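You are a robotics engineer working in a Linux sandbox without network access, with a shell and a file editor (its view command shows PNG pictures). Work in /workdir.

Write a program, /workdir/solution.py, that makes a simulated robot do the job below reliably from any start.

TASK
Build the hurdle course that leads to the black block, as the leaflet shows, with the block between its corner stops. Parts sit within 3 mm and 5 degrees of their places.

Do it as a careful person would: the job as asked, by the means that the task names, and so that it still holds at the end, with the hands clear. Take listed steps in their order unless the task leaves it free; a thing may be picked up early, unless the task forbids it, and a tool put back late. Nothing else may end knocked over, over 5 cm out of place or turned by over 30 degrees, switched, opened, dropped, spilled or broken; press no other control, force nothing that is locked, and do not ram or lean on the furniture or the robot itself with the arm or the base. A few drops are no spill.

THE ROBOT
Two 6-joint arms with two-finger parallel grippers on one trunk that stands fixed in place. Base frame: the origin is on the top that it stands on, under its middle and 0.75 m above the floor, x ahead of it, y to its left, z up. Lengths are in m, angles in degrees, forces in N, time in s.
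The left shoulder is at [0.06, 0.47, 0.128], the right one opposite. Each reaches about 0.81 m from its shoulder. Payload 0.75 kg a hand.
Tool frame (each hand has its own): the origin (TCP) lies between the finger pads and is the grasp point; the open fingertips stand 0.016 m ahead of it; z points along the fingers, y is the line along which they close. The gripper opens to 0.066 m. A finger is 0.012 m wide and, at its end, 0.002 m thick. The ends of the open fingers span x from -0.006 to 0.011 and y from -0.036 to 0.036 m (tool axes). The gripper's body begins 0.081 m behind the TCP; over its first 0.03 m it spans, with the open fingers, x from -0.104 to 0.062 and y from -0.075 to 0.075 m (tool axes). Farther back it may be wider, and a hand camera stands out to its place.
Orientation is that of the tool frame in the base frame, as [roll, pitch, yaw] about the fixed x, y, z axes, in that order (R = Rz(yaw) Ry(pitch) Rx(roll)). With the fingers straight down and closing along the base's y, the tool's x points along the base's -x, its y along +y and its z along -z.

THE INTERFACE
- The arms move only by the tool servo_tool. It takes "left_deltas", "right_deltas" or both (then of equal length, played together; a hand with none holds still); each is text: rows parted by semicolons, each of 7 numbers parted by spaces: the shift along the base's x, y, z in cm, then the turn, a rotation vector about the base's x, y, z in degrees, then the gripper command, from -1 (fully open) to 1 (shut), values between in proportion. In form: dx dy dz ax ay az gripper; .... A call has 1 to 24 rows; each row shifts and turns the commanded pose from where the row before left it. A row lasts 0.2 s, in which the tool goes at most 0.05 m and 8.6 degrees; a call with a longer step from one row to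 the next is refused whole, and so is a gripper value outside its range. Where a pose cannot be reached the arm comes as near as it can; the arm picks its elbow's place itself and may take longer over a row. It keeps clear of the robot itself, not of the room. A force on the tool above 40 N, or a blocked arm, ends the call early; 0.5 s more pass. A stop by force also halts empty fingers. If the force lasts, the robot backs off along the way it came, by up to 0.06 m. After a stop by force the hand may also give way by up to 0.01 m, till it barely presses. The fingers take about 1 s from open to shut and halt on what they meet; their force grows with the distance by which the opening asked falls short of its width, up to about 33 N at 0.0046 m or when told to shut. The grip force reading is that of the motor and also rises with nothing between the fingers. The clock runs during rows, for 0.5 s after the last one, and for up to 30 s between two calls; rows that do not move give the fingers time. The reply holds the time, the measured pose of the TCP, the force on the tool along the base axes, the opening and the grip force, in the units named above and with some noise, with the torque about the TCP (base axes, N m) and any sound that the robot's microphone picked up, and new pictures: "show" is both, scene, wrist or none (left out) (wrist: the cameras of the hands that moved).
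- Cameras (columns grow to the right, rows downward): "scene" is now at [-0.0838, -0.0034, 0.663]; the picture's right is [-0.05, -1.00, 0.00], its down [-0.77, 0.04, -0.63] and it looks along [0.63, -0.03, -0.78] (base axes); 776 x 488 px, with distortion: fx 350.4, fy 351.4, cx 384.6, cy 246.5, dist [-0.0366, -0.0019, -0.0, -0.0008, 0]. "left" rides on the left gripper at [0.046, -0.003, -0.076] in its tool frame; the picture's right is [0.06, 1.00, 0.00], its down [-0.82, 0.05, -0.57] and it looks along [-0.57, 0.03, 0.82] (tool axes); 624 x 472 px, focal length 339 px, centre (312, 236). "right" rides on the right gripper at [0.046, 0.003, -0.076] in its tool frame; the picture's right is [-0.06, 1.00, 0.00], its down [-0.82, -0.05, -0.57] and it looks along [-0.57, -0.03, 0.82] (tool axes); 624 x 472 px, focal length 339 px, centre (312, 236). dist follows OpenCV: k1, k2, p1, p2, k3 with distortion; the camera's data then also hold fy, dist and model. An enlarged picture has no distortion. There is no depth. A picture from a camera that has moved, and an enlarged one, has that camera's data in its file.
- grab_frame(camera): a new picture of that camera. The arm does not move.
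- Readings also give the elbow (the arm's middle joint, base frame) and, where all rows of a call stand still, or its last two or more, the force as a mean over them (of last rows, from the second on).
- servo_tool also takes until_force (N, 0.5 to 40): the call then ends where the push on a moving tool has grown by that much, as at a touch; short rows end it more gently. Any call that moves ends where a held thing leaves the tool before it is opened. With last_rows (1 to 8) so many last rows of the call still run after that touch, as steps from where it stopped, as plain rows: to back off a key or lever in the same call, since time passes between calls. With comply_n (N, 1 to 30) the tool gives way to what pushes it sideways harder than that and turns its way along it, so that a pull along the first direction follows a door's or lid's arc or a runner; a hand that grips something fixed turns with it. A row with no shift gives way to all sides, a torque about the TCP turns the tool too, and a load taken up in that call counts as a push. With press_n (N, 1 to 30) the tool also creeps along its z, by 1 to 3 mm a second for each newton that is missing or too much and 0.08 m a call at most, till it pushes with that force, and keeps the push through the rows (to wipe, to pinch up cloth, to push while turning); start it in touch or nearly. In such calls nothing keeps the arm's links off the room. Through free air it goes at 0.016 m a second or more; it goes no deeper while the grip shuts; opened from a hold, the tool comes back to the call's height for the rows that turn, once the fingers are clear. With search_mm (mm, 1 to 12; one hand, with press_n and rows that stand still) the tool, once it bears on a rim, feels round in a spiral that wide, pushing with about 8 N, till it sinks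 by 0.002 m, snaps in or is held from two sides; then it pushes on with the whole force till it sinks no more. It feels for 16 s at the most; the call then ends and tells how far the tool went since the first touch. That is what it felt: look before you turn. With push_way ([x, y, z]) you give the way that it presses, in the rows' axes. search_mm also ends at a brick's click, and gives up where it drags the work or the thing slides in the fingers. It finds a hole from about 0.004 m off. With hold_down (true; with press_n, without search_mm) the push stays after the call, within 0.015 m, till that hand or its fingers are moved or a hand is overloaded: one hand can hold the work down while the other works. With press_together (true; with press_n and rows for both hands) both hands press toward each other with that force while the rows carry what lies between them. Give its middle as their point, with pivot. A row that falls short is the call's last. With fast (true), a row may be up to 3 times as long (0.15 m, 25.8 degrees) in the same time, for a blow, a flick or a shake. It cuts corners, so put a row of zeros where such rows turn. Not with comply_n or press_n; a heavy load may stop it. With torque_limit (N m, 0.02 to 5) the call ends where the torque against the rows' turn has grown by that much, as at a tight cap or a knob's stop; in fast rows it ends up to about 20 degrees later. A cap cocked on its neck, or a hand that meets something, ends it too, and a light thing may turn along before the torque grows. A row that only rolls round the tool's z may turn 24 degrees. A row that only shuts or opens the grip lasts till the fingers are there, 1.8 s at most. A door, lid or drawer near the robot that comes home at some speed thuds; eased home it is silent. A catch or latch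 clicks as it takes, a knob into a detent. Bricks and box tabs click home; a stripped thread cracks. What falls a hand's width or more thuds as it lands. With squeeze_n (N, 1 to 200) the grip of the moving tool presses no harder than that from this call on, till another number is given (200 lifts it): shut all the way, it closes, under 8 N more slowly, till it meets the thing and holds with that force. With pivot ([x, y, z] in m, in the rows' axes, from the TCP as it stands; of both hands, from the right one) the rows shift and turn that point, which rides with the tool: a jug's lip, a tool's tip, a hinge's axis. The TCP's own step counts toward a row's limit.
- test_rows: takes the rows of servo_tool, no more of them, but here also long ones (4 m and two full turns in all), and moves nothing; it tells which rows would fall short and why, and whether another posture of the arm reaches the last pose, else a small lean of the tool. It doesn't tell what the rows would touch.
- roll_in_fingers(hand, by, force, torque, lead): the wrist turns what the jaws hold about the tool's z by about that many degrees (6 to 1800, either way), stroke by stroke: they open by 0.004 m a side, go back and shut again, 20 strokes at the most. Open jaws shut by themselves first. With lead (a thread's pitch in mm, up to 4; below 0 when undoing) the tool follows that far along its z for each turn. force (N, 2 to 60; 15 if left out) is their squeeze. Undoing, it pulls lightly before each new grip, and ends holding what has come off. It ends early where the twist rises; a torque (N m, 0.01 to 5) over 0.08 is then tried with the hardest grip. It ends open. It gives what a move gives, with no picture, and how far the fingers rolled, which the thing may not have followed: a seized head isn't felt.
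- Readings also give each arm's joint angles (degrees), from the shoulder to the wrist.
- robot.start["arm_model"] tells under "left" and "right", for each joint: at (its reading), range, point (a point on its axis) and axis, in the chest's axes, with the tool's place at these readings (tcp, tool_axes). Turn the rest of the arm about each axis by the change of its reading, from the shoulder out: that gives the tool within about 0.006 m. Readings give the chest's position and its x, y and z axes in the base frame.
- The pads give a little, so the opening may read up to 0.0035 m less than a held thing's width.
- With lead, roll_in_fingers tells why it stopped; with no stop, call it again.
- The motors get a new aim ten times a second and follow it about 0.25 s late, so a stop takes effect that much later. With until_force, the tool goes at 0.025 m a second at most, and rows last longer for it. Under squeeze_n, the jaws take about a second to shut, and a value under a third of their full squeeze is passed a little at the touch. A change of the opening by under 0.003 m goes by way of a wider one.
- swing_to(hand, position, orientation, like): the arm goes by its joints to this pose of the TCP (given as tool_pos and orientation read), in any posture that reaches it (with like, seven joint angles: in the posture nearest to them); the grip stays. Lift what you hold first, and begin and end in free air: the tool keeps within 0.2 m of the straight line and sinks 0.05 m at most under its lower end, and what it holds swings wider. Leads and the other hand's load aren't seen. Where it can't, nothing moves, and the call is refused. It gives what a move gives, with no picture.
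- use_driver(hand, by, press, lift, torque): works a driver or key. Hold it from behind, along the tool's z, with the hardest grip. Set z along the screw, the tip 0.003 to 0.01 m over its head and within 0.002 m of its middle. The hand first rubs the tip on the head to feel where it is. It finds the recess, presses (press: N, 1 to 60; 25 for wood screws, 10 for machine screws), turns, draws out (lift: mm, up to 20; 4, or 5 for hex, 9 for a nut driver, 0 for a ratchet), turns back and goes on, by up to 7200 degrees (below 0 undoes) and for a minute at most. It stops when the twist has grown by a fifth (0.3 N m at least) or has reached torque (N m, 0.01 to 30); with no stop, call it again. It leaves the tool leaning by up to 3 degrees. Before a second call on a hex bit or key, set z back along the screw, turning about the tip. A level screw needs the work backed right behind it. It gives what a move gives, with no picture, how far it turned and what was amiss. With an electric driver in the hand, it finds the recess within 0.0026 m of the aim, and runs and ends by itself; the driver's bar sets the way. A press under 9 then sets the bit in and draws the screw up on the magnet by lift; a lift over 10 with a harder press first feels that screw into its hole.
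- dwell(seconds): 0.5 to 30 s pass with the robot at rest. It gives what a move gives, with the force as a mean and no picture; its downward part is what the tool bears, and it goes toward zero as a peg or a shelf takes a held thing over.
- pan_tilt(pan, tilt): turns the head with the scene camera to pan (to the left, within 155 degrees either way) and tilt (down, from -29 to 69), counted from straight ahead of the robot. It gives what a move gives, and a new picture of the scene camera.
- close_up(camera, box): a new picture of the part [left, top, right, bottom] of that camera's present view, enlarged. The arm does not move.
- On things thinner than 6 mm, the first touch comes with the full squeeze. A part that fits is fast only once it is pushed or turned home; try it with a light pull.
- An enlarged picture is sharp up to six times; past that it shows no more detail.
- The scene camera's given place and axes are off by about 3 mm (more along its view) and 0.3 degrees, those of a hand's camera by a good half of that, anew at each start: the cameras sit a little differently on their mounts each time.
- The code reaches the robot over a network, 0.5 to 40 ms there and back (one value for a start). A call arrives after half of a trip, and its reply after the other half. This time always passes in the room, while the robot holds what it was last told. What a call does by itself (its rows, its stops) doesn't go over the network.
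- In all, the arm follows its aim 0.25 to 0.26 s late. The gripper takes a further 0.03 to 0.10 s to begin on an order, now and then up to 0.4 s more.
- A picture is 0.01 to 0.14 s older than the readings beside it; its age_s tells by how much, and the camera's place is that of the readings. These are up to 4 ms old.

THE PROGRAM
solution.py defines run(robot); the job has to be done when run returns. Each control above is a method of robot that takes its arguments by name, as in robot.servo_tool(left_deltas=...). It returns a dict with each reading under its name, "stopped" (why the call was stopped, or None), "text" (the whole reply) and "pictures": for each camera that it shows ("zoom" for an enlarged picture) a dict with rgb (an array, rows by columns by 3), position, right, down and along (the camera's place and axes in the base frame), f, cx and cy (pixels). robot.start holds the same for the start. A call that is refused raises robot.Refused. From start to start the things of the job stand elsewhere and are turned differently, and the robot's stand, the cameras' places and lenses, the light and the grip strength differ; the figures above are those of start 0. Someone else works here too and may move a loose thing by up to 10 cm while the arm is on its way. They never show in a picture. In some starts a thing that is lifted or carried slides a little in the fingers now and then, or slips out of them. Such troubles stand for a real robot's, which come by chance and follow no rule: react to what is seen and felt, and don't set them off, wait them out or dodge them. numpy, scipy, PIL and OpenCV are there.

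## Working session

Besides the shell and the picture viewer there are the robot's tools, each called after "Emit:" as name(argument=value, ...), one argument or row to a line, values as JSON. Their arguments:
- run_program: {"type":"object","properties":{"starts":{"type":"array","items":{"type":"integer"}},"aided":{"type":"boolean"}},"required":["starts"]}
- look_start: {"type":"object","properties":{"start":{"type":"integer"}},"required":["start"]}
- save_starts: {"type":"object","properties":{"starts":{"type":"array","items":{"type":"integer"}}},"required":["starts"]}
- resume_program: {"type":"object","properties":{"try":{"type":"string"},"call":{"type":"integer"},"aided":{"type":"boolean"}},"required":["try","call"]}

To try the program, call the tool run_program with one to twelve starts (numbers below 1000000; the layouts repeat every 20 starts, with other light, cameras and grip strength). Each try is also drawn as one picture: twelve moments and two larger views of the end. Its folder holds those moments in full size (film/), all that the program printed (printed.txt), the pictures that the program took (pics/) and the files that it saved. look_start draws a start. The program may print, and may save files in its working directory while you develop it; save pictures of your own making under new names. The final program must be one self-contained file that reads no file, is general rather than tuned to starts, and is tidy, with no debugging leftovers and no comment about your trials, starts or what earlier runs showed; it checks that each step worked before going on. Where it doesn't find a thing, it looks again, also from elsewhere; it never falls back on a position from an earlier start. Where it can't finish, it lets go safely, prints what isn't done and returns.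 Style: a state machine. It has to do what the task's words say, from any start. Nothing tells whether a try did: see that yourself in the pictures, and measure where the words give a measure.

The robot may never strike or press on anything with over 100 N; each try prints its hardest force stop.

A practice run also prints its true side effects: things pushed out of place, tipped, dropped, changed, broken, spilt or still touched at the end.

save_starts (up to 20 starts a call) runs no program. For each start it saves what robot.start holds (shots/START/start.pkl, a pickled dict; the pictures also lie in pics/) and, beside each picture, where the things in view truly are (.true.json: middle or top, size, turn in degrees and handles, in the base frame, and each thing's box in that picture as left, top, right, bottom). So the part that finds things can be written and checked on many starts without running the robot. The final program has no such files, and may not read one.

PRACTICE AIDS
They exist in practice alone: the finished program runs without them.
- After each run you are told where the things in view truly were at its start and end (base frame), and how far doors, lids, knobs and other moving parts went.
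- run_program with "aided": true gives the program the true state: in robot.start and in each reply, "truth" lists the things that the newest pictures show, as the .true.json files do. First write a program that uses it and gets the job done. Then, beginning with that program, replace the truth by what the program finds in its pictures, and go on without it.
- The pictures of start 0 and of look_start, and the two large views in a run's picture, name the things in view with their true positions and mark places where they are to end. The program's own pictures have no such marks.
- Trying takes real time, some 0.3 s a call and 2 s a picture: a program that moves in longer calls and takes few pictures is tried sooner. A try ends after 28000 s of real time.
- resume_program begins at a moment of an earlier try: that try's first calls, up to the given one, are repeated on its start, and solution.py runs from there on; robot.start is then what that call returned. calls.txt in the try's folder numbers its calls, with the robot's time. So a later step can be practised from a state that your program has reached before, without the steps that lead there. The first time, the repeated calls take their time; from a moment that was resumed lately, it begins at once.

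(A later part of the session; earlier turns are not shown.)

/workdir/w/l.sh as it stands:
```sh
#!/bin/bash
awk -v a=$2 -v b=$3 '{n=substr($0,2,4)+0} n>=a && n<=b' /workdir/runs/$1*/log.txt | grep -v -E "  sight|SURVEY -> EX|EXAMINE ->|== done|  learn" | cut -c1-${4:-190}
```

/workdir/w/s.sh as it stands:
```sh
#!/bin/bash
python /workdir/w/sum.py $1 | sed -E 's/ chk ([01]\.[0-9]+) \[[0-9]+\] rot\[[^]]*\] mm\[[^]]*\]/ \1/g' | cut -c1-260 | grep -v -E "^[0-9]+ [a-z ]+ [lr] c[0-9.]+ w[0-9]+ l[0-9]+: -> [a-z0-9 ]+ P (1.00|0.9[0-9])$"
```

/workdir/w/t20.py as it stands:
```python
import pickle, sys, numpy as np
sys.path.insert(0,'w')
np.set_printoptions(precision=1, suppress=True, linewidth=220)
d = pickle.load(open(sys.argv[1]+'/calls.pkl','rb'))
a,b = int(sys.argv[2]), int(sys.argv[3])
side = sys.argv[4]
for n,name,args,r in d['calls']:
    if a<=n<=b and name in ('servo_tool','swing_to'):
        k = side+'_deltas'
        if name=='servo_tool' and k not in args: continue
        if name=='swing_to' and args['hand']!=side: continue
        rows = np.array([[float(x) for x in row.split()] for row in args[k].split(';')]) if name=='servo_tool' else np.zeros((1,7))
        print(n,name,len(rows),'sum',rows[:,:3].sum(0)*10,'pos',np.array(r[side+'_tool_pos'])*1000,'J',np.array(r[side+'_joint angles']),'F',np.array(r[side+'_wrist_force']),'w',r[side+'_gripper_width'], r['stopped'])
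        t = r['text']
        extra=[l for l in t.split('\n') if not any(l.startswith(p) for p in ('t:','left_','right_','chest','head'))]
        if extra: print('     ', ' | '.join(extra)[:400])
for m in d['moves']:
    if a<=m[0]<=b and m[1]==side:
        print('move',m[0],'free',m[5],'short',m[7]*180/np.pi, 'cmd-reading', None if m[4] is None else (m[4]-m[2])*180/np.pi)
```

```bash
cd /workdir && w/s.sh 028 | grep -v "^   verify" | cut -c1-250; for s in 132 138 139; do echo "# $s"; awk '/CARRY -> SEAT block/{f=1} f{print} /check block/{f=0}' runs/028_start$s/log.txt | grep -E "SEAT block|push|held|check|PRINT" | cut -c1-215; done
```

```text
## 028_start132
262 block l c1.3 w51 l21: -> block lean 21 P !!288 PRINT The block does not sit right. 0.83
294 block r c0.1 w51 l6: rechoose
483 start cone l c5.6 w26 l25: !!493 PRINT The fingers did not get hold of the start cone.
507 start cone l c8.0 w26 l25: !!520 PRINT The fingers did not get hold of the start cone.
534 start cone r c8.4 w26 l25: -> spot [  90. -150.   11.] lean 26
652 bar r c1.3 w12 l11: -> bar on the yellow posts lean 20 P 0.89 !!684 CHOOSE -> SEARCH !!687 SEARCH -> EXAMINE
687 bar r c10.2 w12 l20: rechoose
## 028_start134
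472 green post l c3.4 w18 l10: re -> far green post lean 10 x P 1.00
521 start cone r c8.4 w26 l25: -> spot [  90. -150.   11.] lean 24
546 start cone l c3.4 w26 l25: -> start cone lean 24 P (held@568 [0.5, 0.0]) P 1.00
## 028_start136
249 block l c4.4 w51 l10: -> spot [120. 120.   0.] lean 9 (held@264 [0.58, 1.0])
470 green post l c1.5 w18 l9: -> far green post lean 10 P 0.85
502 start cone r c3.6 w26 l25: -> start cone lean 25 P (held@523 [0.48, 0.0]) 1.00
569 bar r c0.3 w12 l7: -> bar on the yellow posts lean 10 P 0.97 !!605 CHOOSE -> SEARCH !!608 SEARCH -> EXAMINE
## 028_start137
222 corner stop r c1.7 w38 l29: -> corner stop 2 lean 10 P 0.84
255 block r c1.1 w51 l20: -> block lean 20 P 0.86
392 yellow post l c0.2 w18 l0: -> far yellow post lean 0 P 0.79
488 start cone r c8.3 w26 l25: -> spot [155. -75.  11.] lean 23
579 bar r c1.2 w12 l7: -> bar on the yellow posts lean 22 P 0.89
## 028_start138
508 green post l c0.7 w18 l21: !!518 PRINT The fingers did not get hold of the green post.
562 start cone r c17.3 w26 l13: -> spot [ 362. -225.   21.] lean 35
593 start cone r c10.4 w26 l45: -> spot [110.  -0.  11.] lean 46
623 start cone l c3.4 w26 l25: -> start cone lean 24 P (held@644 [0.49, 1.0]) 1.00
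655 bar r c3.4 w12 l5: -> bar on the green posts lean 40 P P 0.97
## 028_start139
# 132
[ 275  411] CARRY -> SEAT block lean 21
[ 277  415]   held [0.72 0.6 ] [63  3] rot[-0.6  1.6  0.4] mm[-1.4 -0.1  0.5] w 50.60 
[ 282  421]   push True [-0.9 0.5 25.6] [ 0.4 0.8 21.6] [ 0.3 0.4 19.3] *[0.8 0.4 0.5]
[ 284  424]   held [0.69 0.  ] [61  0] rot[ 0.2 -1.4  0.2] mm[ 0.1  0.1 -0.2] w 50.60 
[ 288  429] PRINT The block does not sit right.
[ 288  429]   check block 0.83 [75] rot[ 2.4 -5.8 -1.2] mm[ 2.1 -0.2 -2.5]
# 138
[ 315  430] CARRY -> SEAT block lean 30
[ 317  432]   held [0.81 0.  ] [46  0] rot[0.3 0.  0.1] mm[-0.1 -0.2  0.1] w 50.40 
[ 327  443]   push True [-2. -0.8 24.2] [ 0.2 -0.1 22.8] [ 1.1 -0.3 16.3] [-0.9 1.6 16.4] [-1.4 0.5 16.4] [ 1.1 -0.9 22.3] *[ 0.5 -2.1 4.1] *[ 1.5 -2.4 5.4] *[ 0.5 -2.4 2. ]
[ 329  445]   held [0.84 0.  ] [47  0] rot[-0.  0. -0.] mm[ 0.1  0.1 -0.1] w 50.40 
[ 333  449]   check block 0.99 [72] rot[-0.3 -0.  -0. ] mm[ 0.9 -1.9 -0.6]
# 139
[ 278  390] CARRY -> SEAT block lean 19
[ 280  392]   held [0.83 0.73] [53 37] rot[-0.   0.   0.1] mm[-0.1  0.   0.1] w 50.50 
[ 285  397]   push True [-0.5 -1.7 25.7] [-1.1 -0.2 22.6] [-0.3 0.4 19.3] *[0.4 1.2 0.4]
[ 287  399]   held [0.83 0.6 ] [53 18] rot[ 0.  0. -0.] mm[-0.1 -0.   0. ] w 50.50 
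[ 291  403]   check block 0.96 [77] rot[-0.2 -0.1  0.2] mm[ 1.1  1.7 -0.3]
```

```bash
cd /workdir && w/l.sh 028_start132 284 300 170; grep "verify black" runs/028_start132/log.txt | cut -c1-120; w/l.sh 028_start132 483 533 170 | grep -v "CHOOSE -> SU"; w/l.sh 028_start132 678 700 170;  w/l.sh 028_start136 598 625 170; w/l.sh 028_start138 508 530 170
```

```text
[ 284  424]   held [0.69 0.  ] [61  0] rot[ 0.2 -1.4  0.2] mm[ 0.1  0.1 -0.2] w 50.60 
[ 284  424] SEAT -> RELEASE 
[ 288  429] PRINT The block does not sit right.
[ 288  429]   check block 0.83 [75] rot[ 2.4 -5.8 -1.2] mm[ 2.1 -0.2 -2.5]
[ 288  429] RELEASE -> SURVEY 
[ 294  439] CHOOSE -> INSPECT block right cost 0.1 w51 open 66 lean 6 at [282. -60.  74.]
[ 297  444]   remeasure block True [0.92] [77] merits [2.64] rot[-2.9  5.9  0.9] mm[-0.4 -1.4  1.7] 
[ 297  444] INSPECT -> CHOOSE block right cost 0.1 w51 open 66 lean 6 at [282. -60.  74.]
[ 297  444] CHOOSE -> INSPECT blue post left cost 0.1 w18 open 34 lean 0 at [296. 492.  84.]
[ 748 1254]   verify black 0.66 [116] rot[ 0.3 -0.5 -0.3] mm[-0.1  0.2  0.2]
[ 483  701] CHOOSE -> INSPECT start cone left cost 5.6 w26 open 33 lean 25 at [395. -82.  30.]
[ 487  710]   remeasure start cone True [0.95 1.  ] [73 77] merits [2.84] rot[ 0.1 -0.   0.2] mm[-0.4  0.4  0.2] 
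[ 487  710] INSPECT -> GRASP start cone left cost 5.6 w26 open 33 lean 25 at [395. -82.  31.]
[ 493  719] PRINT The fingers did not get hold of the start cone.
[ 498  731] GRASP -> SURVEY 
[ 507  747]   remeasure start cone True [1. 1.] [96 47] merits [2.92 2.91 2.91] rot[-0.   0.2  0.5] mm[ 0.  -0.1  0.3] 
[ 507  766] CHOOSE -> INSPECT start cone left cost 8.0 w26 open 33 lean 25 at [396. -82.  31.]
[ 514  794]   remeasure start cone True [0.91 1.  ] [70 47] merits [2.77] rot[0.  0.  0.9] mm[-0.4 -0.2  0.2] 
[ 514  794] INSPECT -> GRASP start cone left cost 7.8 w26 open 33 lean 25 at [395. -82.  31.]
[ 520  805] PRINT The fingers did not get hold of the start cone.
[ 525  820] GRASP -> SURVEY 
[ 678 1076]   check bar on the yellow posts 0.89 [59] rot[-0.   0.   0.2] mm[ 0.9  0.  -0.3]
[ 678 1076] RELEASE -> SURVEY 
[ 684 1085] CHOOSE -> SEARCH 
[ 687 1091]   remeasure bar True [0.97 0.97] [100 100] merits [2.66] rot[0. 0. 0.] mm[-0.5  0.4  0.5] 
[ 687 1091] SEARCH -> EXAMINE 
[ 687 1122] CHOOSE -> INSPECT bar right cost 10.2 w12 open 19 lean 20 at [ 492. -145.   20.]
[ 691 1149]   remeasure bar True [0.91 0.96] [85 99] merits [2.6] rot[0. 0. 0.] mm[ 0.5 -0.  -0.5] 
[ 691 1149] INSPECT -> CHOOSE bar right cost 10.2 w12 open 19 lean 20 at [ 492. -145.   20.]
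[ 691 1149] CHOOSE -> SHOVE 
[ 700 1186] SHOVE -> SURVEY 
[ 599  865]   check bar on the yellow posts 0.97 [69] rot[-0.  -0.2  0. ] mm[ 0.4  0.3 -0.8]
[ 599  865] RELEASE -> SURVEY 
[ 605  874] CHOOSE -> SEARCH 
[ 608  878]   remeasure bar True [0.99 0.96] [76 70] merits [2.59] rot[-0. -0.  0.] mm[ 0.3  0.5 -0.2] 
[ 608  878] SEARCH -> EXAMINE 
[ 608  879] CHOOSE -> SHOVE 
[ 618  916] SHOVE -> SURVEY 
[ 508  684] CHOOSE -> INSPECT green post left cost 0.7 w18 open 34 lean 21 at [521.  96.  43.]
[ 511  691]   remeasure green post True [1. 1.] [117 128] merits [2.93 2.74] rot[ 0.1 -0.2  0.1] mm[ 0.3 -0.2  0.1] 
[ 511  691] INSPECT -> GRASP green post left cost 0.7 w18 open 34 lean 21 at [521.  95.  43.]
[ 518  697] PRINT The fingers did not get hold of the green post.
[ 522  703] GRASP -> SURVEY 
```

View /workdir/runs/028_start132/dbg/0288_chk.jpg

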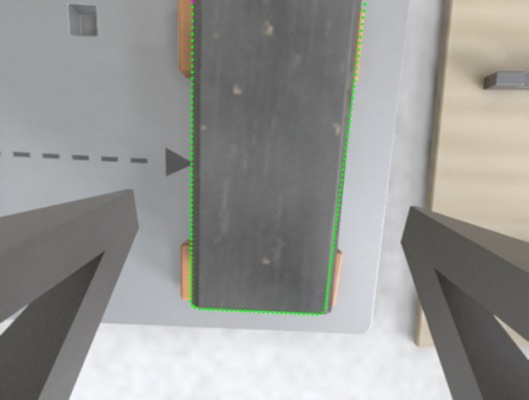

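```bash
cd /workdir && for s in 028_start132:275:289 028_start138:315:334 028_start139:278:292 027_start125:0:0; do IFS=: read r a b <<< "$s"; echo "# $r"; awk '/CARRY -> SEAT block/{f=1} f{print} /check block/{f=0}' runs/$r/log.txt | grep -E "sight|learn|push|check" | cut -c1-175; done; python w/t20.py runs/028_start132 276 287 left | grep "servo" | cut -c1-190
```

```text
# 028_start132
[ 278  417]   sight 15 0.94 rot[ 0. -0.  0.] mm[0.2 0.2 0. ]
[ 282  421]   push True [-0.9 0.5 25.6] [ 0.4 0.8 21.6] [ 0.3 0.4 19.3] *[0.8 0.4 0.5]
[ 287  428]   sight 72 0.87 rot[-0.1 -0.3  0.1] mm[-1.   0.2  0.3]
[ 287  428]   learn left 72 0.87 before rot[-0.1 -0.3  0.1] mm[-1.   0.2  0.3] after rot[-0.1 -0.3  0.1] mm[-0.9  0.2  0.2]
[ 288  429]   check block 0.83 [75] rot[ 2.4 -5.8 -1.2] mm[ 2.1 -0.2 -2.5]
# 028_start138
[ 318  433]   sight 28 0.93 rot[ 0.1 -0.1 -0. ] mm[-1.  -0.7  0.5]
[ 327  443]   push True [-2. -0.8 24.2] [ 0.2 -0.1 22.8] [ 1.1 -0.3 16.3] [-0.9 1.6 16.4] [-1.4 0.5 16.4] [ 1.1 -0.9 22.3] *[ 0.5 -2.1 4.1] *[ 1.5 -2.4 5.4] *[ 0.5 -2.4 2. ]
[ 332  448]   sight 85 0.92 rot[-0.  -0.3 -0.1] mm[-1.8 -0.2 -0.2]
[ 332  448]   learn left 85 0.92 before rot[-0.  -0.3 -0.1] mm[-1.8 -0.2 -0.2] after rot[-0.  -0.3 -0.1] mm[-1.5  0.  -0.1]
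[ 333  449]   check block 0.99 [72] rot[-0.3 -0.  -0. ] mm[ 0.9 -1.9 -0.6]
# 028_start139
[ 281  392]   sight 30 0.91 rot[-0.1 -0.   0. ] mm[-0.7 -0.3  0. ]
[ 285  397]   push True [-0.5 -1.7 25.7] [-1.1 -0.2 22.6] [-0.3 0.4 19.3] *[0.4 1.2 0.4]
[ 290  402]   sight 88 0.94 rot[-0.2 -0.3 -0.1] mm[-1.3  0.2 -0.2]
[ 290  402]   learn right 88 0.94 before rot[-0.2 -0.3 -0.1] mm[-1.3  0.2 -0.2] after rot[-0.2 -0.3 -0.1] mm[-1.1  0.3 -0.1]
[ 291  403]   check block 0.96 [77] rot[-0.2 -0.1  0.2] mm[ 1.1  1.7 -0.3]
# 027_start125
[ 284  384]   sight 23 0.92 rot[ 0.  -0.1  0. ] mm[-0.4 -0.3  0.4]
[ 293  396]   push True [ 0.1 0.3 26. ] [-0.3 2.1 20.9] [-0.1 1.1 17.7] [-0.2 -1.6 18.5] [-0.6 0.9 18.1] [ 0.4 -2.1 21.1] *[2.7 0.1 4.1] *[ 2.9 -0.4 4. ] *[ 3.2 -0.6 3.9]
[ 300  404]   sight 27 0.93 rot[ 0.  -0.1  0. ] mm[-0.4 -0.5  0.3]
[ 304  409]   push True [ 0.1 2.1 20.4] [-0.3 0.3 18.2] [-0.1 0.4 17.7] *[1.1 0.7 0.4]
[ 309  414]   sight 96 0.94 rot[-0.  -0.3 -0.1] mm[-1.4  0.1 -0.1]
[ 309  414]   learn left 96 0.94 before rot[-0.  -0.3 -0.1] mm[-1.4  0.1 -0.1] after rot[-0.  -0.3 -0.1] mm[-1.2  0.2 -0.1]
[ 310  414]   check block 0.97 [77] rot[-0.4  0.  -0.1] mm[ 0.5  1.2 -0.3]
279 servo_tool 3 sum [ 4.  -0.9  5.5] pos [281.2 -59.6  99.7] J [  74.5   45.9    0.    45.6  -21.    84.9 -106. ] F [-4.3 10.7 -3.4] w 0.0506 None
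280 servo_tool 3 sum [ 0.2  0.4 14.1] pos [282.8 -59.   95.7] J [  74.2   45.9    0.    46.3  -20.7   84.1 -105.8] F [  6.  -20.5  -0.5] w 0.0506 None
281 servo_tool 3 sum [-2.  -1.3 -3.1] pos [282.4 -59.4  93.4] J [  74.3   45.9    0.    47.   -21.    83.6 -105.3] F [  6.1 -19.3  -0.6] w 0.0506 None
282 servo_tool 8 sum [ -0.2   0.5 -42.7] pos [282.8 -59.4  74.6] J [  74.3   46.2    0.    49.9  -21.4   80.3 -104.5] F [ 0.4 -1.9  5.9] w 0.0506 None
285 servo_tool 2 sum [0. 0. 0.] pos [282.6 -60.5  73.4] J [  74.4   46.2    0.    50.1  -21.4   79.8 -104.4] F [ 1.2 -4.2  3.4] w 0.0661 None
286 servo_tool 10 sum [-24.8  -0.5  93.2] pos [259.6 -60.7 139.8] J [  76.8   43.9    0.    41.9  -21.6   90.5 -105.8] F [ 1.1 -0.3 -6.5] w 0.0661 None
```

```bash
cd /workdir && for x in "132 487 493" "132 514 520" "138 511 518"; do set -- $x; python w/t20.py runs/028_start$1 $2 $3 left | grep -v "joints allow" | cut -c1-175; done
```

```text
488 servo_tool 4 sum [ 2.4 -4.8 -2.7] pos [395.8 -62.7  64.5] J [ 54.1  48.    0.   49.1  13.   63.2 -37.5] F [-10.9  16.   -0.7] w 0.0329 None
489 servo_tool 3 sum [-0.  -4.5 -9. ] pos [395.7 -67.1  55.8] J [ 54.4  49.3   0.   48.3  12.9  62.5 -37.3] F [-10.6  16.2   0.5] w 0.0329 None
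490 servo_tool 10 sum [  0.7 -14.9 -31.1] pos [398.5 -83.   29.5] J [ 55.1  54.8   0.   42.8  12.8  62.  -36.8] F [-12.   18.    4.2] w 0.0329 None
491 servo_tool 3 sum [-1.6  2.4 -4.8] pos [398.4 -82.9  29.3] J [ 55.   54.8   0.   42.9  12.9  62.  -36.7] F [ 3.9 -1.3  9.1] w 0.0329 None
492 servo_tool 2 sum [-0.9  0.4 -2.1] pos [398.2 -82.6  29.1] J [ 54.9  54.7   0.   43.1  13.3  61.9 -36.5] F [  9.3 -10.5  13.4] w 0.0329 None
493 servo_tool 2 sum [-0.8  0.3 -2. ] pos [398.2 -82.6  29.1] J [ 54.9  54.8   0.   43.1  13.3  61.9 -36.6] F [ 2.2  0.9 11.1] w 0.0329 None
move 488 free True short [-0.1  0.2 -0.3  0.1  0.3 -0.1] cmd-reading [-0.2 -0.3 -0.9  0.  -0.2 -0.2]
move 489 free True short [-0.   0.3 -0.6  0.   0.5  0. ] cmd-reading [-0.2 -0.3 -1.1  0.  -0.1 -0.2]
move 490 free False short [-0.1  0.1  0.8  0.  -0.3 -0. ] cmd-reading [-0.3 -0.4  0.   0.  -0.7 -0.2]
move 491 free True short [-0.1  0.1  0.7  0.  -0.2  0.2] cmd-reading [-0.2 -0.4  0.4  0.  -0.5 -0.1]
move 492 free True short [-0.2  0.2  0.4  0.5 -0.1  0.4] cmd-reading [-0.3 -0.3  0.2  0.3 -0.4  0.4]
move 493 free True short [-0.3  0.2  0.5  0.6 -0.2  0.3] cmd-reading [-0.3 -0.4  0.3  0.3 -0.5  0.3]
515 servo_tool 4 sum [ 2.2 -5.5 -1.7] pos [394.5 -63.1  62.6] J [ 53.9  48.7   0.   47.9  14.   64.6 -40. ] F [-10.2  15.8  -0.5] w 0.0329 None
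516 servo_tool 3 sum [ 0.7 -4.4 -8.2] pos [395.7 -66.9  54.2] J [ 54.1  50.3   0.   46.7  13.9  64.3 -39.8] F [-11.1  15.7  -0.4] w 0.0329 None
517 servo_tool 10 sum [  0.5 -15.1 -30.4] pos [397.8 -81.9  29.8] J [ 54.7  54.9   0.   42.5  13.8  62.7 -39.4] F [-10.7  19.6   6. ] w 0.0329 None
518 servo_tool 3 sum [0. 0. 0.] pos [398.2 -82.2  30.4] J [ 54.8  55.    0.   42.3  13.8  62.7 -39.4] F [-6.6 13.3  6.6] w 0.0329 None
519 servo_tool 3 sum [-0.8  0.1 -2.5] pos [398.3 -83.5  30.7] J [ 54.7  55.    0.   42.4  14.1  62.4 -39.6] F [ 6.2 -5.1 13.7] w 0.0329 None
520 servo_tool 4 sum [-3.2  3.8 -7.8] pos [398.3 -81.1  29.3] J [ 54.7  55.    0.   42.6  13.8  62.8 -39.2] F [ 3.1  2.5 12.9] w 0.0329 None
move 515 free True short [ 0.1 -0.1 -0.1 -0.  -0.2 -0.2] cmd-reading [-0.1 -0.5 -0.8 -0.  -0.5 -0.3]
move 516 free True short [-0.  -0.3  0.4 -0.1 -0.6 -0.1] cmd-reading [-0.1 -0.6 -0.5 -0.1 -0.7 -0.2]
move 517 free False short [-0.1  0.6 -0.1 -0.   0.  -0.3] cmd-reading [-0.3  0.1 -0.9 -0.  -0.3 -0.4]
move 518 free True short [-0.1  0.6  0.   0.   0.1 -0.3] cmd-reading [-0.2 -0.1 -0.8 -0.  -0.3 -0.4]
move 519 free True short [-0.1  0.5  0.   0.3  0.4 -0.5] cmd-reading [-0.2 -0.2 -0.7  0.2 -0.1 -0.5]
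move 520 free True short [-0.2  0.5 -0.1  0.  -0.1 -0.1] cmd-reading [-0.3 -0.2 -0.1 -0.  -0.1 -0.2]
512 servo_tool 3 sum [ 7.  -0.8 -3.4] pos [498.6  93.8  91. ] J [ 47.3  39.7   0.   59.1 -21.   70.3  58.6] F [-10.8  11.8  -1.6] w 0.0341 None
513 servo_tool 3 sum [  3.9  -0.  -10. ] pos [502.5  93.4  82. ] J [ 47.1  40.8   0.   59.  -21.   69.2  58.6] F [-8.4  8.2 -0.3] w 0.0341 None
514 servo_tool 2 sum [-0.6  1.  -1.1] pos [503.6  93.1  80.6] J [ 47.   41.2   0.   58.4 -21.   69.4  58.4] F [-11.7  12.3  -2.3] w 0.0341 None
515 servo_tool 7 sum [ 15.1   0.6 -36.5] pos [518.8  94.2  44.8] J [ 45.7  45.4   0.   57.6 -21.1  65.8  58. ] F [-11.9  11.7   1.2] w 0.0341 None
516 servo_tool 3 sum [-2.2 -1.9 18.5] pos [519.4  92.   48.5] J [ 45.9  45.5   0.   56.9 -21.3  66.2  58.2] F [10.  -9.8 -0.6] w 0.0341 None
517 servo_tool 3 sum [ 0.8  2.1 -1.2] pos [517.7  94.1  41.5] J [ 45.8  45.4   0.   58.2 -21.2  65.2  58.3] F [ 12.5 -13.   -0.3] w 0.0341 None
518 servo_tool 3 sum [-3.  -1.   0.3] pos [515.1  95.3  38.3] J [ 45.8  45.4   0.   58.8 -20.9  65.2  58.5] F [ 12.5 -12.7  -3.3] w 0.0341 None
move 512 free True short [ 0.1  0.4 -0.5 -0.1  0.1  0.2] cmd-reading [ 0.2 -0.1 -1.   0.  -0.2  0.3]
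move 513 free True short [ 0.1  0.3 -0.2 -0.1  0.1  0.2] cmd-reading [ 0.2 -0.2 -0.8  0.  -0.2  0.3]
move 514 free True short [-0.  -0.1  0.3 -0.  -0.1 -0. ] cmd-reading [ 0.1 -0.4 -0.6  0.1  0.   0.1]
move 515 free False short [-0.1 -0.3  0.9  0.1 -0.5 -0.5] cmd-reading [ 0.  -0.7  0.2  0.4 -0.7 -0.3]
move 516 free True short [ 0.1 -0.3  1.6 -0.1 -0.8 -0.3] cmd-reading [-0.1 -2.8  1.2  0.3 -0.7 -0.3]
move 517 free True short [-0.  -0.3  0.3 -0.   0.1 -0.1] cmd-reading [ 0.1 -2.8  0.2  0.1 -0.2 -0.2]
move 518 free True short [-0.  -0.3 -0.3  0.3  0.1 -0. ] cmd-reading [-0.2 -2.8 -0.1  0.3  0.1 -0.2]
```

```bash
cd /workdir && wc -l src/*.py && cat w/cfg.json && grep -n "leeway\|def sits_in\|sits_in(" src/*.py
```

```text
   204 src/a_geometry.py
   213 src/b_kit.py
   382 src/c_vision.py
   298 src/d_arm.py
   450 src/e_world.py
   282 src/f_plan.py
   532 src/g_job.py
  2361 total
{"moves":0}
src/b_kit.py:109:    that change its look but little; leeway is how far off its place it may be let go, lengthwise."""
src/b_kit.py:121:    leeway: float = np.inf
src/b_kit.py:174:             favourite_tilt=0, yaw_step=6, sinks=16 * MM, leeway=1.6 * MM)
src/b_kit.py:188:           tilts=range(-30, 41, 10), favourite_tilt=0, yaw_step=3, sinks=5 * MM, leeway=1.2 * MM)
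src/e_world.py:35:def sits_in(goal, frame):
src/e_world.py:409:                self.parts.append(Part(goal.kind, goal.frame if sits_in(goal, fit.frame) else fit.frame, close))
src/e_world.py:441:        return next((part for part in self.parts if part.kind is goal.kind and sits_in(goal, part.frame)), None)
src/g_job.py:425:        return firm and abs(lengthwise) < self.kind.leeway
src/g_job.py:467:        if fit.counts.sum() > 20 and (fit.match < 0.5 or not sits_in(goal, fit.frame)):
src/g_job.py:485:            if goal.kind is BAR or fit.counts.sum() > 20 and (fit.match < 0.5 or not sits_in(goal, fit.frame)):
```

```bash
cd /workdir && cat src/g_job.py
```

```text
# ---------------------------------------------------------------- the job

class State(Enum):
    SET_UP = auto()
    CALIBRATE = auto()
    SURVEY = auto()
    EXAMINE = auto()
    CHOOSE = auto()
    SEARCH = auto()
    SHOVE = auto()
    INSPECT = auto()
    GRASP = auto()
    CARRY = auto()
    SEAT = auto()
    RELEASE = auto()
    VERIFY = auto()
    RECOVER = auto()
    FINISH = auto()
    DONE = auto()


# Shifts against and across the way of the first misses (mm), and turns (steps of the shape's twist).
SEAT_TRIALS = [(0, 0, 0), (0, 0, 0), (1, 0, 0), (0.5, 0, 1), (0.5, 0, -1), (0, 1.1, 0), (0, -1.1, 0), (0, 0, 0),
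               (-1.1, 0, 0), (2, 0, 0), (0, 0, 2), (0, 0, -2), (1.4, 1.4, 0), (1.4, -1.4, 0), (0, 0, 0),
               (-1.4, 1.4, 0), (-1.4, -1.4, 0)]
SEARCH_POINTS = [(x, y, 0) for y in (-0.15, 0.15, -0.45, 0.45) for x in (-0.12, 0.12)]
TRIES_PER_STEP, TRIES_PER_GOAL, TRIES_PER_GRASP, MOST_INTERRUPTIONS = 8, 6, 7, 40


def parking_pose(side):
    way = 1 if side == 'left' else -1
    return pose((0.1, 0.72 * way, 0.28)) @ turn(2, (180 + 60 * way) * DEG) @ turn(0, np.pi)


def looking_pose(arm, point, distance, slant, heading, lean):
    """The tool pose whose camera sees a point at a distance, slant off the fingers' direction."""
    rotation = turn(2, heading) @ turn(1, np.pi - lean)
    ray = rotation[:3, :3] @ (-np.sin(slant), 0, np.cos(slant))
    return shifted(rotation, point - ray * distance - apply(rotation, arm.mount[:3, 3]))


class Job:
    """The state machine. Each state's method does its step, checks it and returns the next state."""

    def __init__(self, robot):
        self.robot, self.world = robot, World(robot)
        self.arms = [Arm(robot, side) for side in SHOULDERS]
        self.rng = np.random.default_rng(1)
        self.tries, self.failed_tools, self.misses = Counter(), [], defaultdict(list)
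        self.move = self.held = self.place = self.release_opening = None
        self.state = State.SET_UP

    def run(self):
        while self.state is not State.DONE:
            self.state = self.step()
        if not self.world.goals:
            print('Not done: the whole course, as its plate was not found.')
        for goal in self.world.goals:
            if not self.world.part_in(goal):
                print(f'Not done: {goal.name}.')

    def step(self):
        try:
            return getattr(self, self.state.name.lower())()
        except (Interrupted, self.robot.Refused, ValueError, IndexError, cv2.error) as trouble:
            print(f'{self.state.name.capitalize()} was interrupted: {trouble}')
            if self.state in (State.INSPECT, State.GRASP):
                self.failed_tools.append(self.move.tool)
            return State.DONE if self.tried('interruption') > MOST_INTERRUPTIONS + 5 else State.RECOVER

    # ---- helpers

    @property
    def arm(self):
        return self.move.arm

    @property
    def kind(self):
        return self.move.part.kind

    def tried(self, what):
        """Counts one more try of something and tells how many there have been."""
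        self.tries[what] += 1
        return self.tries[what]

    def travel(self, arm, tool, load=np.zeros((0, 3))):
        """Takes an arm to a tool pose over everything that is known to stand on the table."""
        end = arm.solve(tool)
        if abs(end - arm.joints).max() > 2 * DEG:
            cloud = np.vstack([BODY_CLOUD, finger_cloud(arm.opening), load])
            legs = find_path(arm, end, cloud, self.world.relief())
            if legs is None:
                raise Interrupted('no free way')
            arm.follow(legs, FAST)

    def park(self, but=None):
        for arm in self.arms:
            if arm is not but:
                if arm.distance_to(parking_pose(arm.side)) > 0.04:
                    self.travel(arm, parking_pose(arm.side))
                if not arm.synced:
                    arm.swing(parking_pose(arm.side))

    def spread_fingers(self, arm, tool, least):
        """Opens the fingers, fully if there is room for that at a tool pose, so that they hide less."""
        roomy = self.world.relief().room(tool[None], finger_cloud(OPEN))[0] >= 3 * MM
        opening = OPEN if roomy else least
        if abs(arm.opening - opening) > 3 * MM:
            arm.set_opening(opening)

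    def viewing_poses(self, arm, points, nearest, farthest):
        """Safe tool poses, spread over the arm's range, from which its camera sees one of the points."""
        uniform = self.rng.uniform
        tools = np.array([looking_pose(arm, self.rng.choice(points), uniform(nearest, farthest), uniform(18, 50) * DEG,
                                       uniform(-np.pi, np.pi), uniform(-25, 35) * DEG) for _ in range(1500)])
        able = within_limits(arm.solve(tools)) & within_limits(arm.solve(shifted(tools, 0.03 * UP)))
        tools = tools[able & (tools[:, 2, 3] < 0.24) & (arm.crowding(tools) == 0)][:400]
        cloud, relief = np.vstack([BODY_CLOUD, finger_cloud(OPEN)]), self.world.relief()
        for shift in np.array([(0, 0, -45), (20, 20, -20), (20, -20, -20), (-20, 20, -20), (-20, -20, -20)]) * MM:
            tools = tools[relief.room(shifted(tools, shift), cloud) == Relief.MARGINS[-1]]
        return tools

    def hover_over(self, point, nearest, farthest):
        """Takes the arm that gets the nearest and steepest clear view of a point there; None if neither can."""
        found = []
        solids = [(solid, inverse(frame)) for solid, frame in self.world.solids()
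                  if solid.depth(apply(inverse(frame), point)) < -12 * MM]
        for arm in self.arms:
            for tool in self.viewing_poses(arm, [point], nearest, farthest)[:60]:
                eye = apply(tool, arm.mount[:3, 3])
                if all(solid.pierced(apply(into, eye), apply(into, [point]), 5 * MM)[0] > 1 for solid, into in solids):
                    found.append((angle_between(eye - point, UP) + np.linalg.norm(eye - point) / nearest, arm, tool))
        if not found:
            return None
        _, arm, tool = min(found, key=lambda entry: entry[0])
        self.park(but=arm)
        self.travel(arm, tool)
        self.spread_fingers(arm, tool, arm.opening)
        return arm

    def close_view(self, arm, part, spread=1.0):
        return arm.look(part.centre, part.kind.shape.size * spread + 12 * MM, self.world.solids(without=part))

    def learn(self, arm, least):
        """Measures the hand camera's pose on the plate and, if enough marks show, refines the arm's model."""
        view, doubt = arm.look(screens=self.world.solids()[1:]), arm.camera_doubt()
        if doubt[:3].max() > 0.4 * DEG or doubt[3:].max() > 2 * MM:
            spread = np.repeat([doubt[:3].max(), doubt[3:].max()], 3)
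            view.frame = search_camera(view, self.world.plate, spread, self.rng)
        sighting = sight_plate([view], self.world.plate, doubt * 3)
        if sighting.match > 0.6 and sighting.count > least:
            arm.learn(sighting)

    # ---- getting ready

    def set_up(self):
        """Draws the arms in, turns them aside and looks the table over."""
        for arm in self.arms:
            parked = joints_of(inverse(arm.shoulder) @ parking_pose(arm.side))
            arm.swing(arm.shoulder @ tool_of(np.r_[arm.reading[0], parked[1:]]))
            arm.swing(parking_pose(arm.side))
        if not any(self.world.turn_head(pan, tilt) for pan, tilt in ((0, 52), (0, 62), (25, 50), (-25, 50), (0, 40))):
            return State.DONE
        self.world.survey()
        return State.CALIBRATE

    def calibrate(self):
        """Shows the plate to each hand's camera from the poses that tell the most about its arm."""
        points = apply(self.world.plate, self.rng.uniform((-0.03, -0.1, PLATE_TOP), (0.03, 0.1, PLATE_TOP), (50, 3)))
        for arm in self.arms:
            self.park(but=arm)
            tools = self.viewing_poses(arm, points, 0.17, 0.42)
            while len(tools) and len(arm.sightings) < 9 and self.tried(('calibration', arm.side)) < 20:
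                cameras, slopes = arm.camera_slopes(arm.solve(tools))
                distances = np.linalg.norm(cameras[:, :3, 3] - self.world.plate[:3, 3], axis=1)
                slopes = slopes / MODEL_NOISE[:, None] / np.maximum(1, distances / 0.25)[:, None, None] ** 2
                gain = np.linalg.slogdet(np.eye(6) + slopes @ arm.doubt @ np.swapaxes(slopes, 1, 2))[1]
                gain -= 0.3 * abs(arm.solve(tools) - arm.joints).max(1)
                if not arm.sightings:
                    gain = -abs(distances - 0.25) - abs(cameras[:, 2, 2] + 0.95)
                self.travel(arm, tools[gain.argmax()])
                tools = np.delete(tools, gain.argmax(), 0)
                self.learn(arm, 60)
        self.tried('calibrated')
        if min(len(arm.sightings) for arm in self.arms) < 4:
            print('The hand cameras could not be calibrated on the plate.')
            return State.FINISH
        return State.SURVEY

    # ---- deciding

    def survey(self):
        self.park()
        self.world.survey()
        return State.EXAMINE

    def examine(self):
        """Looks down from a hand at the parts that have been seen from one side only."""
        parts = [part for part in self.world.parts if not part.examined]
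        if not parts:
            return State.CHOOSE
        first = min(parts, key=lambda part: part.centre[1])
        arm = self.hover_over(first.centre, 0.22, 0.34)
        view = arm and arm.look(screens=self.world.fixtures)
        for part in parts if arm else []:
            ray = view.eye - part.centre
            plain = view.shows(apply(part.frame, part.kind.shape.cloud), border=30).mean() > 0.8
            if part is first or (plain and angle_between(ray, UP) < 40 * DEG and np.linalg.norm(ray) < 0.38):
                part.examined = self.world.remeasure(part, self.close_view(arm, part, 1.5))
        first.examined = True
        return State.EXAMINE

    def aversion(self, arm, tools):
        """Extra cost for grasps like those that have failed."""
        costs = np.zeros(tools.shape[:-2])
        for failed in self.failed_tools:
            costs += 2.0 * ((np.linalg.norm(tools[..., :3, 3] - failed[:3, 3], axis=-1) < 12 * MM)
                            & turned_alike(tools, failed, 25 * DEG))
        return costs

    def choose(self):
        goals = self.world.open_goals()
        if not goals:
            return State.VERIFY
        allowed = TRIES_PER_STEP + TRIES_PER_GOAL * sum(goal.step == goals[0].step for goal in self.world.goals)
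        if self.tried(('step', goals[0].step)) > allowed:
            return State.FINISH
        searched = self.tries['search', goals[0].step]
        self.move = plan(self.world, self.arms, self.world.loose_parts([goals[0].kind]), goals, self.aversion)
        if self.move is None and searched:
            self.move = plan_clearing(self.world, self.arms, goals, self.aversion)
        self.tries['look'] = self.tries['carry'] = 0
        return State.INSPECT if self.move else State.SHOVE if searched else State.SEARCH

    def search(self):
        """Looks from the hands: at the parts that seem impossible to take, and all over the table for missing ones."""
        goal = self.world.open_goals()[0]
        kind = goal.kind
        self.tries.update([('search', goal.step), ('step', goal.step)])
        for part in self.world.loose_parts([kind]):
            arm = self.hover_over(part.centre, 0.13, 0.26)
            if arm and not self.world.remeasure(part, self.close_view(arm, part)):
                self.world.parts.remove(part)
        for point in SEARCH_POINTS:
            if self.world.missing(kind):
                scatter = self.rng.uniform(-0.05, 0.05, 3) * (1, 1, 0)
                arm = self.hover_over(apply(self.world.plate, point + scatter), 0.28, 0.4)
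                if arm:
                    self.world.gather(arm.look(), arm.look)
        return State.EXAMINE

    def shove(self):
        """Pushes a part that can't be taken where it lies into the open."""
        parts = self.world.loose_parts([self.world.open_goals()[0].kind])
        shove = min(filter(None, (plan_shove(self.world, self.arms, part) for part in parts)),
                    key=lambda shove: shove.cost, default=None)
        if shove is None:
            return State.SEARCH
        arm = shove.arm
        self.park(but=arm)
        arm.set_opening(3 * MM)
        self.travel(arm, backed(shove.start, 50 * MM))
        for distance in (35 * MM, 25 * MM):
            arm.glide(backed(shove.start, distance))
        arm.settle(backed(shove.start, 25 * MM), (1.3 * MM, 2 * MM))
        arm.glide(shove.start, free=False)
        arm.glide(shove.end, GENTLE, free=False)
        arm.glide(backed(shove.end, 50 * MM), free=False)
        return self.forget(shove.part)

    # ---- taking a part

    def inspect(self):
        """Hovers over the part, measures it with the hand's camera and plans the grasp anew."""
        arm, part, here = self.arm, self.move.part, self.move.tool
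        hover = backed(here, self.kind.grasps.backs[self.move.grasp])
        self.park(but=arm)
        self.spread_fingers(arm, hover, self.move.opening)
        self.travel(arm, hover)
        if not self.world.remeasure(part, self.close_view(arm, part)):
            print(f'The {self.kind.name} is not where it was.')
            return self.forget(part)
        if part not in self.world.loose_parts():
            return State.CHOOSE

        def aversion(other, tools):
            return self.aversion(other, tools) + 1.0 * ~turned_alike(tools, here, 15 * DEG) + 2.0 * (other is not arm)

        move = cheapest_move(part, self.arms, self.move.places, self.world.relief(without=part), aversion)
        if move is None or move.cost > self.move.cost + 3 or self.tried('look') > 4:
            return State.CHOOSE
        self.move, step = move, difference(here, move.tool)
        close = move.arm is arm and np.linalg.norm(step[:3]) < 22 * DEG and np.linalg.norm(step[3:]) < 12 * MM
        return State.GRASP if close else State.INSPECT

    def forget(self, part):
        """Clears the view, so that a part whose pose is in doubt is looked for anew."""
        self.park()
        self.world.parts.remove(part)
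        return State.SURVEY

    def grasp(self):
        arm, move, grasps = self.arm, self.move, self.kind.grasps
        width, back = grasps.widths[move.grasp], grasps.backs[move.grasp]
        arm.grip = float(np.clip(1 - 2 * move.opening / OPEN, -1, 1))
        for distance in (back - 8 * MM, back - 18 * MM):
            arm.glide(backed(move.tool, distance))
        arm.settle(backed(move.tool, back - 18 * MM), (1.3 * MM, 2 * MM))
        arm.glide(move.tool, free=False)
        if arm.distance_to(move.tool) < 7 * MM:
            arm.settle(move.tool, (1.2 * MM, 1.2 * MM))
        if arm.distance_to(move.tool) < 4.5 * MM:
            arm.set_opening(0)
        if not width - 5 * MM < arm.opening < width + 2.5 * MM:
            print(f'The fingers did not get hold of the {self.kind.name}.')
            self.failed_tools.append(move.tool)
            arm.set_opening(move.opening)
            arm.glide(backed(arm.tool, back), free=False)
            return self.forget(move.part)
        self.held = self.squared_up(inverse(arm.tool) @ move.part.frame)
        self.world.parts.remove(move.part)
        arm.glide(shifted(arm.tool, LIFT * UP), GENTLE, free=False)
        return State.CARRY

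    def squared_up(self, held):
        """A part's pose in the tool frame after the fingers have centred it and lined it up with their pads."""
        planned = inverse(self.move.tool) @ self.move.part.frame
        pivot = inverse(planned)[:3, 3]
        return nudged(planned, difference(planned, held, pivot) * (0, 1, 0, 1, 0, 1), pivot)

    @property
    def foot(self):
        """The middle of the held part's lower end, in the tool frame."""
        return apply(self.held, (0, 0, -PEG_LENGTH if PEG in self.kind.shape.solids else 0))

    def holds(self):
        return self.held is not None and self.arm.opening > 5 * MM

    def measure_held(self):
        """Updates where the part sits in the hand, from the hand's camera and the head's."""
        if not self.holds():
            raise Interrupted(f'the {self.kind.name} slipped out')
        arm, shape = self.arm, self.kind.shape
        centre = apply(arm.tool @ self.held, shape.centre)
        views = near, far = arm.look(centre, shape.size + 7 * MM), self.world.look_at(centre, shape.size * 1.2)
        into = inverse(arm.tool)
        fingers = hand_solids(np.eye(4), arm.opening + 3.7 * MM)
        around = [(solid, into @ frame) for solid, frame in self.world.solids()]
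        near.frame, near.screens, near.slack = arm.mount, fingers[:2] + around, 0.1 * MM
        far.frame, far.screens, far.slack = into @ far.frame, fingers + around + arm.link_solids(into), 1.0 * MM
        fit = fit_held(self.kind, self.held, views)
        if fit.match > 0.45:
            self.held = fit.frame

    # ---- putting it down

    def carry(self):
        """Picks the best place for the part as it is held and takes it there."""
        arm, kind, part = self.arm, self.kind, self.move.part
        self.measure_held()
        relief, tool = self.world.relief(), inverse(self.held)
        grasp = Grasps(backed(tool[None], 2 * MM), kind.grasps.widths[[self.move.grasp]],
                       np.array([grasp_back(kind.shape, tool) - 2 * MM]), np.zeros(1))

        def best_of(places):
            costs = place_costs(arm, kind, grasp, places, relief)[:, 0]
            return places[costs.argmin()] if np.isfinite(costs).any() else None

        place = best_of(self.move.places) if self.tried('carry') <= 3 else None
        if place is None:
            place = best_of(waystations(self.world, relief, part, self.arms))
        if place is None:
            place = Place(part.frame, 0.0, None, part.frame)
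        frames = place.frame @ np.array(kind.symmetries)
        costs, openings = rate(arm, grasp, frames, relief)
        twin = costs[0].argmin()
        self.place = Place(frames[twin], 0.0, place.goal, place.settled)
        self.release_opening = max(openings[0, twin], grasp.widths[0] + 7 * MM)
        self.travel(arm, shifted(self.place.frame @ tool, LIFT * UP), apply(self.held, kind.shape.cloud))
        return State.SEAT

    def aim(self):
        """The tool pose, as the arm's model counts, that puts the part in its place."""
        arm = self.arm
        self.measure_held()
        target = self.place.frame @ inverse(self.held)
        if self.place.goal:
            view = arm.look(screens=self.world.solids()[1:] + Part(self.kind, arm.tool @ self.held).solids)
            sighting = sight_plate([view], self.world.plate, np.repeat([0.15 * DEG, 0.8 * MM], 3), (6, 4, 2, 2))
            if sighting.match > 0.5 and sighting.count > 8:
                target = view.frame @ inverse(sighting.frame) @ target
        return target

    def next_trial(self, target):
        """The tool pose to try, which strays the more from the target the more often the goal was missed."""
        misses = self.misses[self.place.goal.name]
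        against, across, turns = SEAT_TRIALS[len(misses) % len(SEAT_TRIALS)]
        x, y = -sum(misses[:2], np.zeros(2))
        shift = apply(turn(2, np.arctan2(y, x)), (against * MM, across * MM, 0))
        return nudged(target, np.r_[0, 0, turns * (self.kind.shape.twist or DEG), shift], self.foot)

    def push_home(self, target):
        """Lowers the part in one steady way, as the joints follow best then; tells whether it went all the way in."""
        arm, sinks, foot = self.arm, self.kind.sinks, self.foot
        for clearance in (12 * MM, 7 * MM, 3 * MM):
            arm.glide(shifted(target, (sinks + clearance) * UP))
        arm.settle(shifted(target, (sinks + 3 * MM) * UP), (0.8 * MM, 2 * MM), foot)
        arm.glide(shifted(target, -1.5 * MM * UP), GENTLE, free=False)
        x, y, height = difference(target, arm.tool, foot)[3:]
        if np.hypot(x, y) > 4.5 * MM:
            return False
        for push in (3 * MM, 5 * MM):
            if 1.5 * MM < height < sinks - 3 * MM:
                arm.glide(shifted(target, (x / 2, y / 2, -push)), GENTLE, free=False)
                height = difference(target, arm.tool, foot)[5]
        return height < max(3 * MM, sinks / 2)

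    def may_let_go(self, target):
        """Whether a part that went in hasn't given way in the fingers and, if it has play there, is in the middle."""
        arm, before = self.arm, self.held
        lengthwise = difference(target, arm.tool, self.foot)[3:] @ self.place.frame[:3, 0]
        self.measure_held()
        height = difference(target @ before, arm.tool @ self.held, self.kind.shape.centre)[5]
        firm = angle_between(before[:3, 2], self.held[:3, 2]) < 10 * DEG and height < max(4 * MM, self.kind.sinks * 0.6)
        return firm and abs(lengthwise) < self.kind.leeway

    def seat(self):
        """Sets the part down on a free spot, or into its goal, feeling round that if it doesn't go in."""
        arm, shape, planned = self.arm, self.kind.shape, self.held
        for _ in range(TRIES_PER_GRASP):
            target = self.aim()
            slid = difference(planned, self.held, shape.centre)
            if (np.linalg.norm(slid[:3]) > 9 * DEG or np.linalg.norm(slid[3:]) > 6 * MM) and self.tries['carry'] < 8:
                return State.CARRY
            if not self.place.goal:
                for clearance in (12 * MM, 4 * MM):
                    arm.glide(shifted(target, clearance * UP))
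                arm.glide(target, GENTLE, free=False)
                return State.RELEASE
            if self.push_home(self.next_trial(target)) and self.may_let_go(target):
                return State.RELEASE
            self.misses[self.place.goal.name].append(difference(target, arm.tool, self.foot)[3:5])
            arm.glide(shifted(arm.tool, 12 * MM * UP), GENTLE, free=False)
            arm.glide(shifted(target, (self.kind.sinks + 17 * MM) * UP))
        print(f'The {self.place.goal.name} did not go in.')
        self.tries['carry'] += 3
        return State.CARRY

    def release(self):
        arm, kind, place = self.arm, self.kind, self.place
        back = grasp_back(kind.shape, inverse(self.held))
        part, self.held = Part(kind, place.frame if place.goal else place.settled), None
        self.world.parts.append(part)
        arm.set_opening(self.release_opening)
        arm.glide(backed(arm.tool, back), free=False)
        self.spread_fingers(arm, arm.tool, arm.opening)
        if place.goal:
            self.learn(arm, 15)
            self.check(arm, part, place.goal)
        elif not self.world.remeasure(part, self.close_view(arm, part)):
            return self.forget(part)
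        return State.SURVEY

    def check(self, arm, part, goal):
        """Looks from a hand whether a part sits in its goal, and notes it if not."""
        fit = self.world.fit_seated(part, self.close_view(arm, part), SEATED_DOUBT)
        if fit.counts.sum() > 20 and (fit.match < 0.5 or not sits_in(goal, fit.frame)):
            print(f'The {goal.name} does not sit right.')
            part.frame = fit.frame
            if fit.match < 0.5:
                self.forget(part)

    # ---- ending

    def verify(self):
        """Takes a close look at each part of the course, and a second one from a hand at bars and doubtful parts."""
        if self.tried('verification') > 3:
            return State.FINISH
        self.park()
        doubtful = []
        for goal in self.world.goals:
            part = self.world.part_in(goal)
            view = self.world.look_at(part.centre, part.kind.shape.size * 1.2, self.world.solids(without=part))
            fit = self.world.fit_seated(part, view, SEATED_DOUBT * (0.4, 0.4, 0.4, 1, 1, 0.2))
            if goal.kind is BAR or fit.counts.sum() > 20 and (fit.match < 0.5 or not sits_in(goal, fit.frame)):
                doubtful.append((part, goal))
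        for part, goal in doubtful:
            arm = self.hover_over(part.centre, 0.13, 0.26)
            if arm:
                self.learn(arm, 15)
                self.check(arm, part, goal)
        return State.SURVEY if self.world.open_goals() else State.FINISH

    def recover(self):
        """After an interruption: gets the hands clear and goes on with the part that is held, if any."""
        for arm in self.arms:
            if arm.command is None:
                arm.regain()
        if not self.holds():
            self.held = None
        for arm in self.arms:
            carrying = self.held is not None and arm is self.arm
            if not carrying and arm.grip == 1:
                arm.set_opening(arm.opening + 14 * MM)
            if arm.tool[2, 3] < 0.2:
                arm.back_off(25 * MM * (UP if carrying else -arm.tool[:3, 2]))
        if self.held is not None and (self.tries['carry'] > 6 or self.tries['interruption'] > MOST_INTERRUPTIONS):
            return self.put_down()
        if self.tries['interruption'] > MOST_INTERRUPTIONS:
            return State.FINISH
        if self.held is not None:
            return State.CARRY
        return State.SURVEY if self.tries['calibrated'] else State.CALIBRATE if self.world.floors else State.SET_UP

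    def put_down(self):
        """Lowers the part that is held onto whatever lies under it."""
        arm, frame = self.arm, self.arm.tool @ self.held
        points = np.vstack([apply(frame, self.kind.shape.cloud), apply(arm.tool, finger_cloud(arm.opening)),
                            apply(arm.tool, BODY_CLOUD)])
        drop = (points[:, 2] - self.world.relief().heights_under(points)).min() - MM
        frame = shifted(frame, -drop * UP)
        self.place, self.release_opening = Place(frame, 0.0, None, frame), arm.opening + 10 * MM
        arm.glide(frame @ inverse(self.held), free=False)
        return State.RELEASE

    def finish(self):
        self.park()
        return State.DONE


def run(robot):
    Job(robot).run()
```

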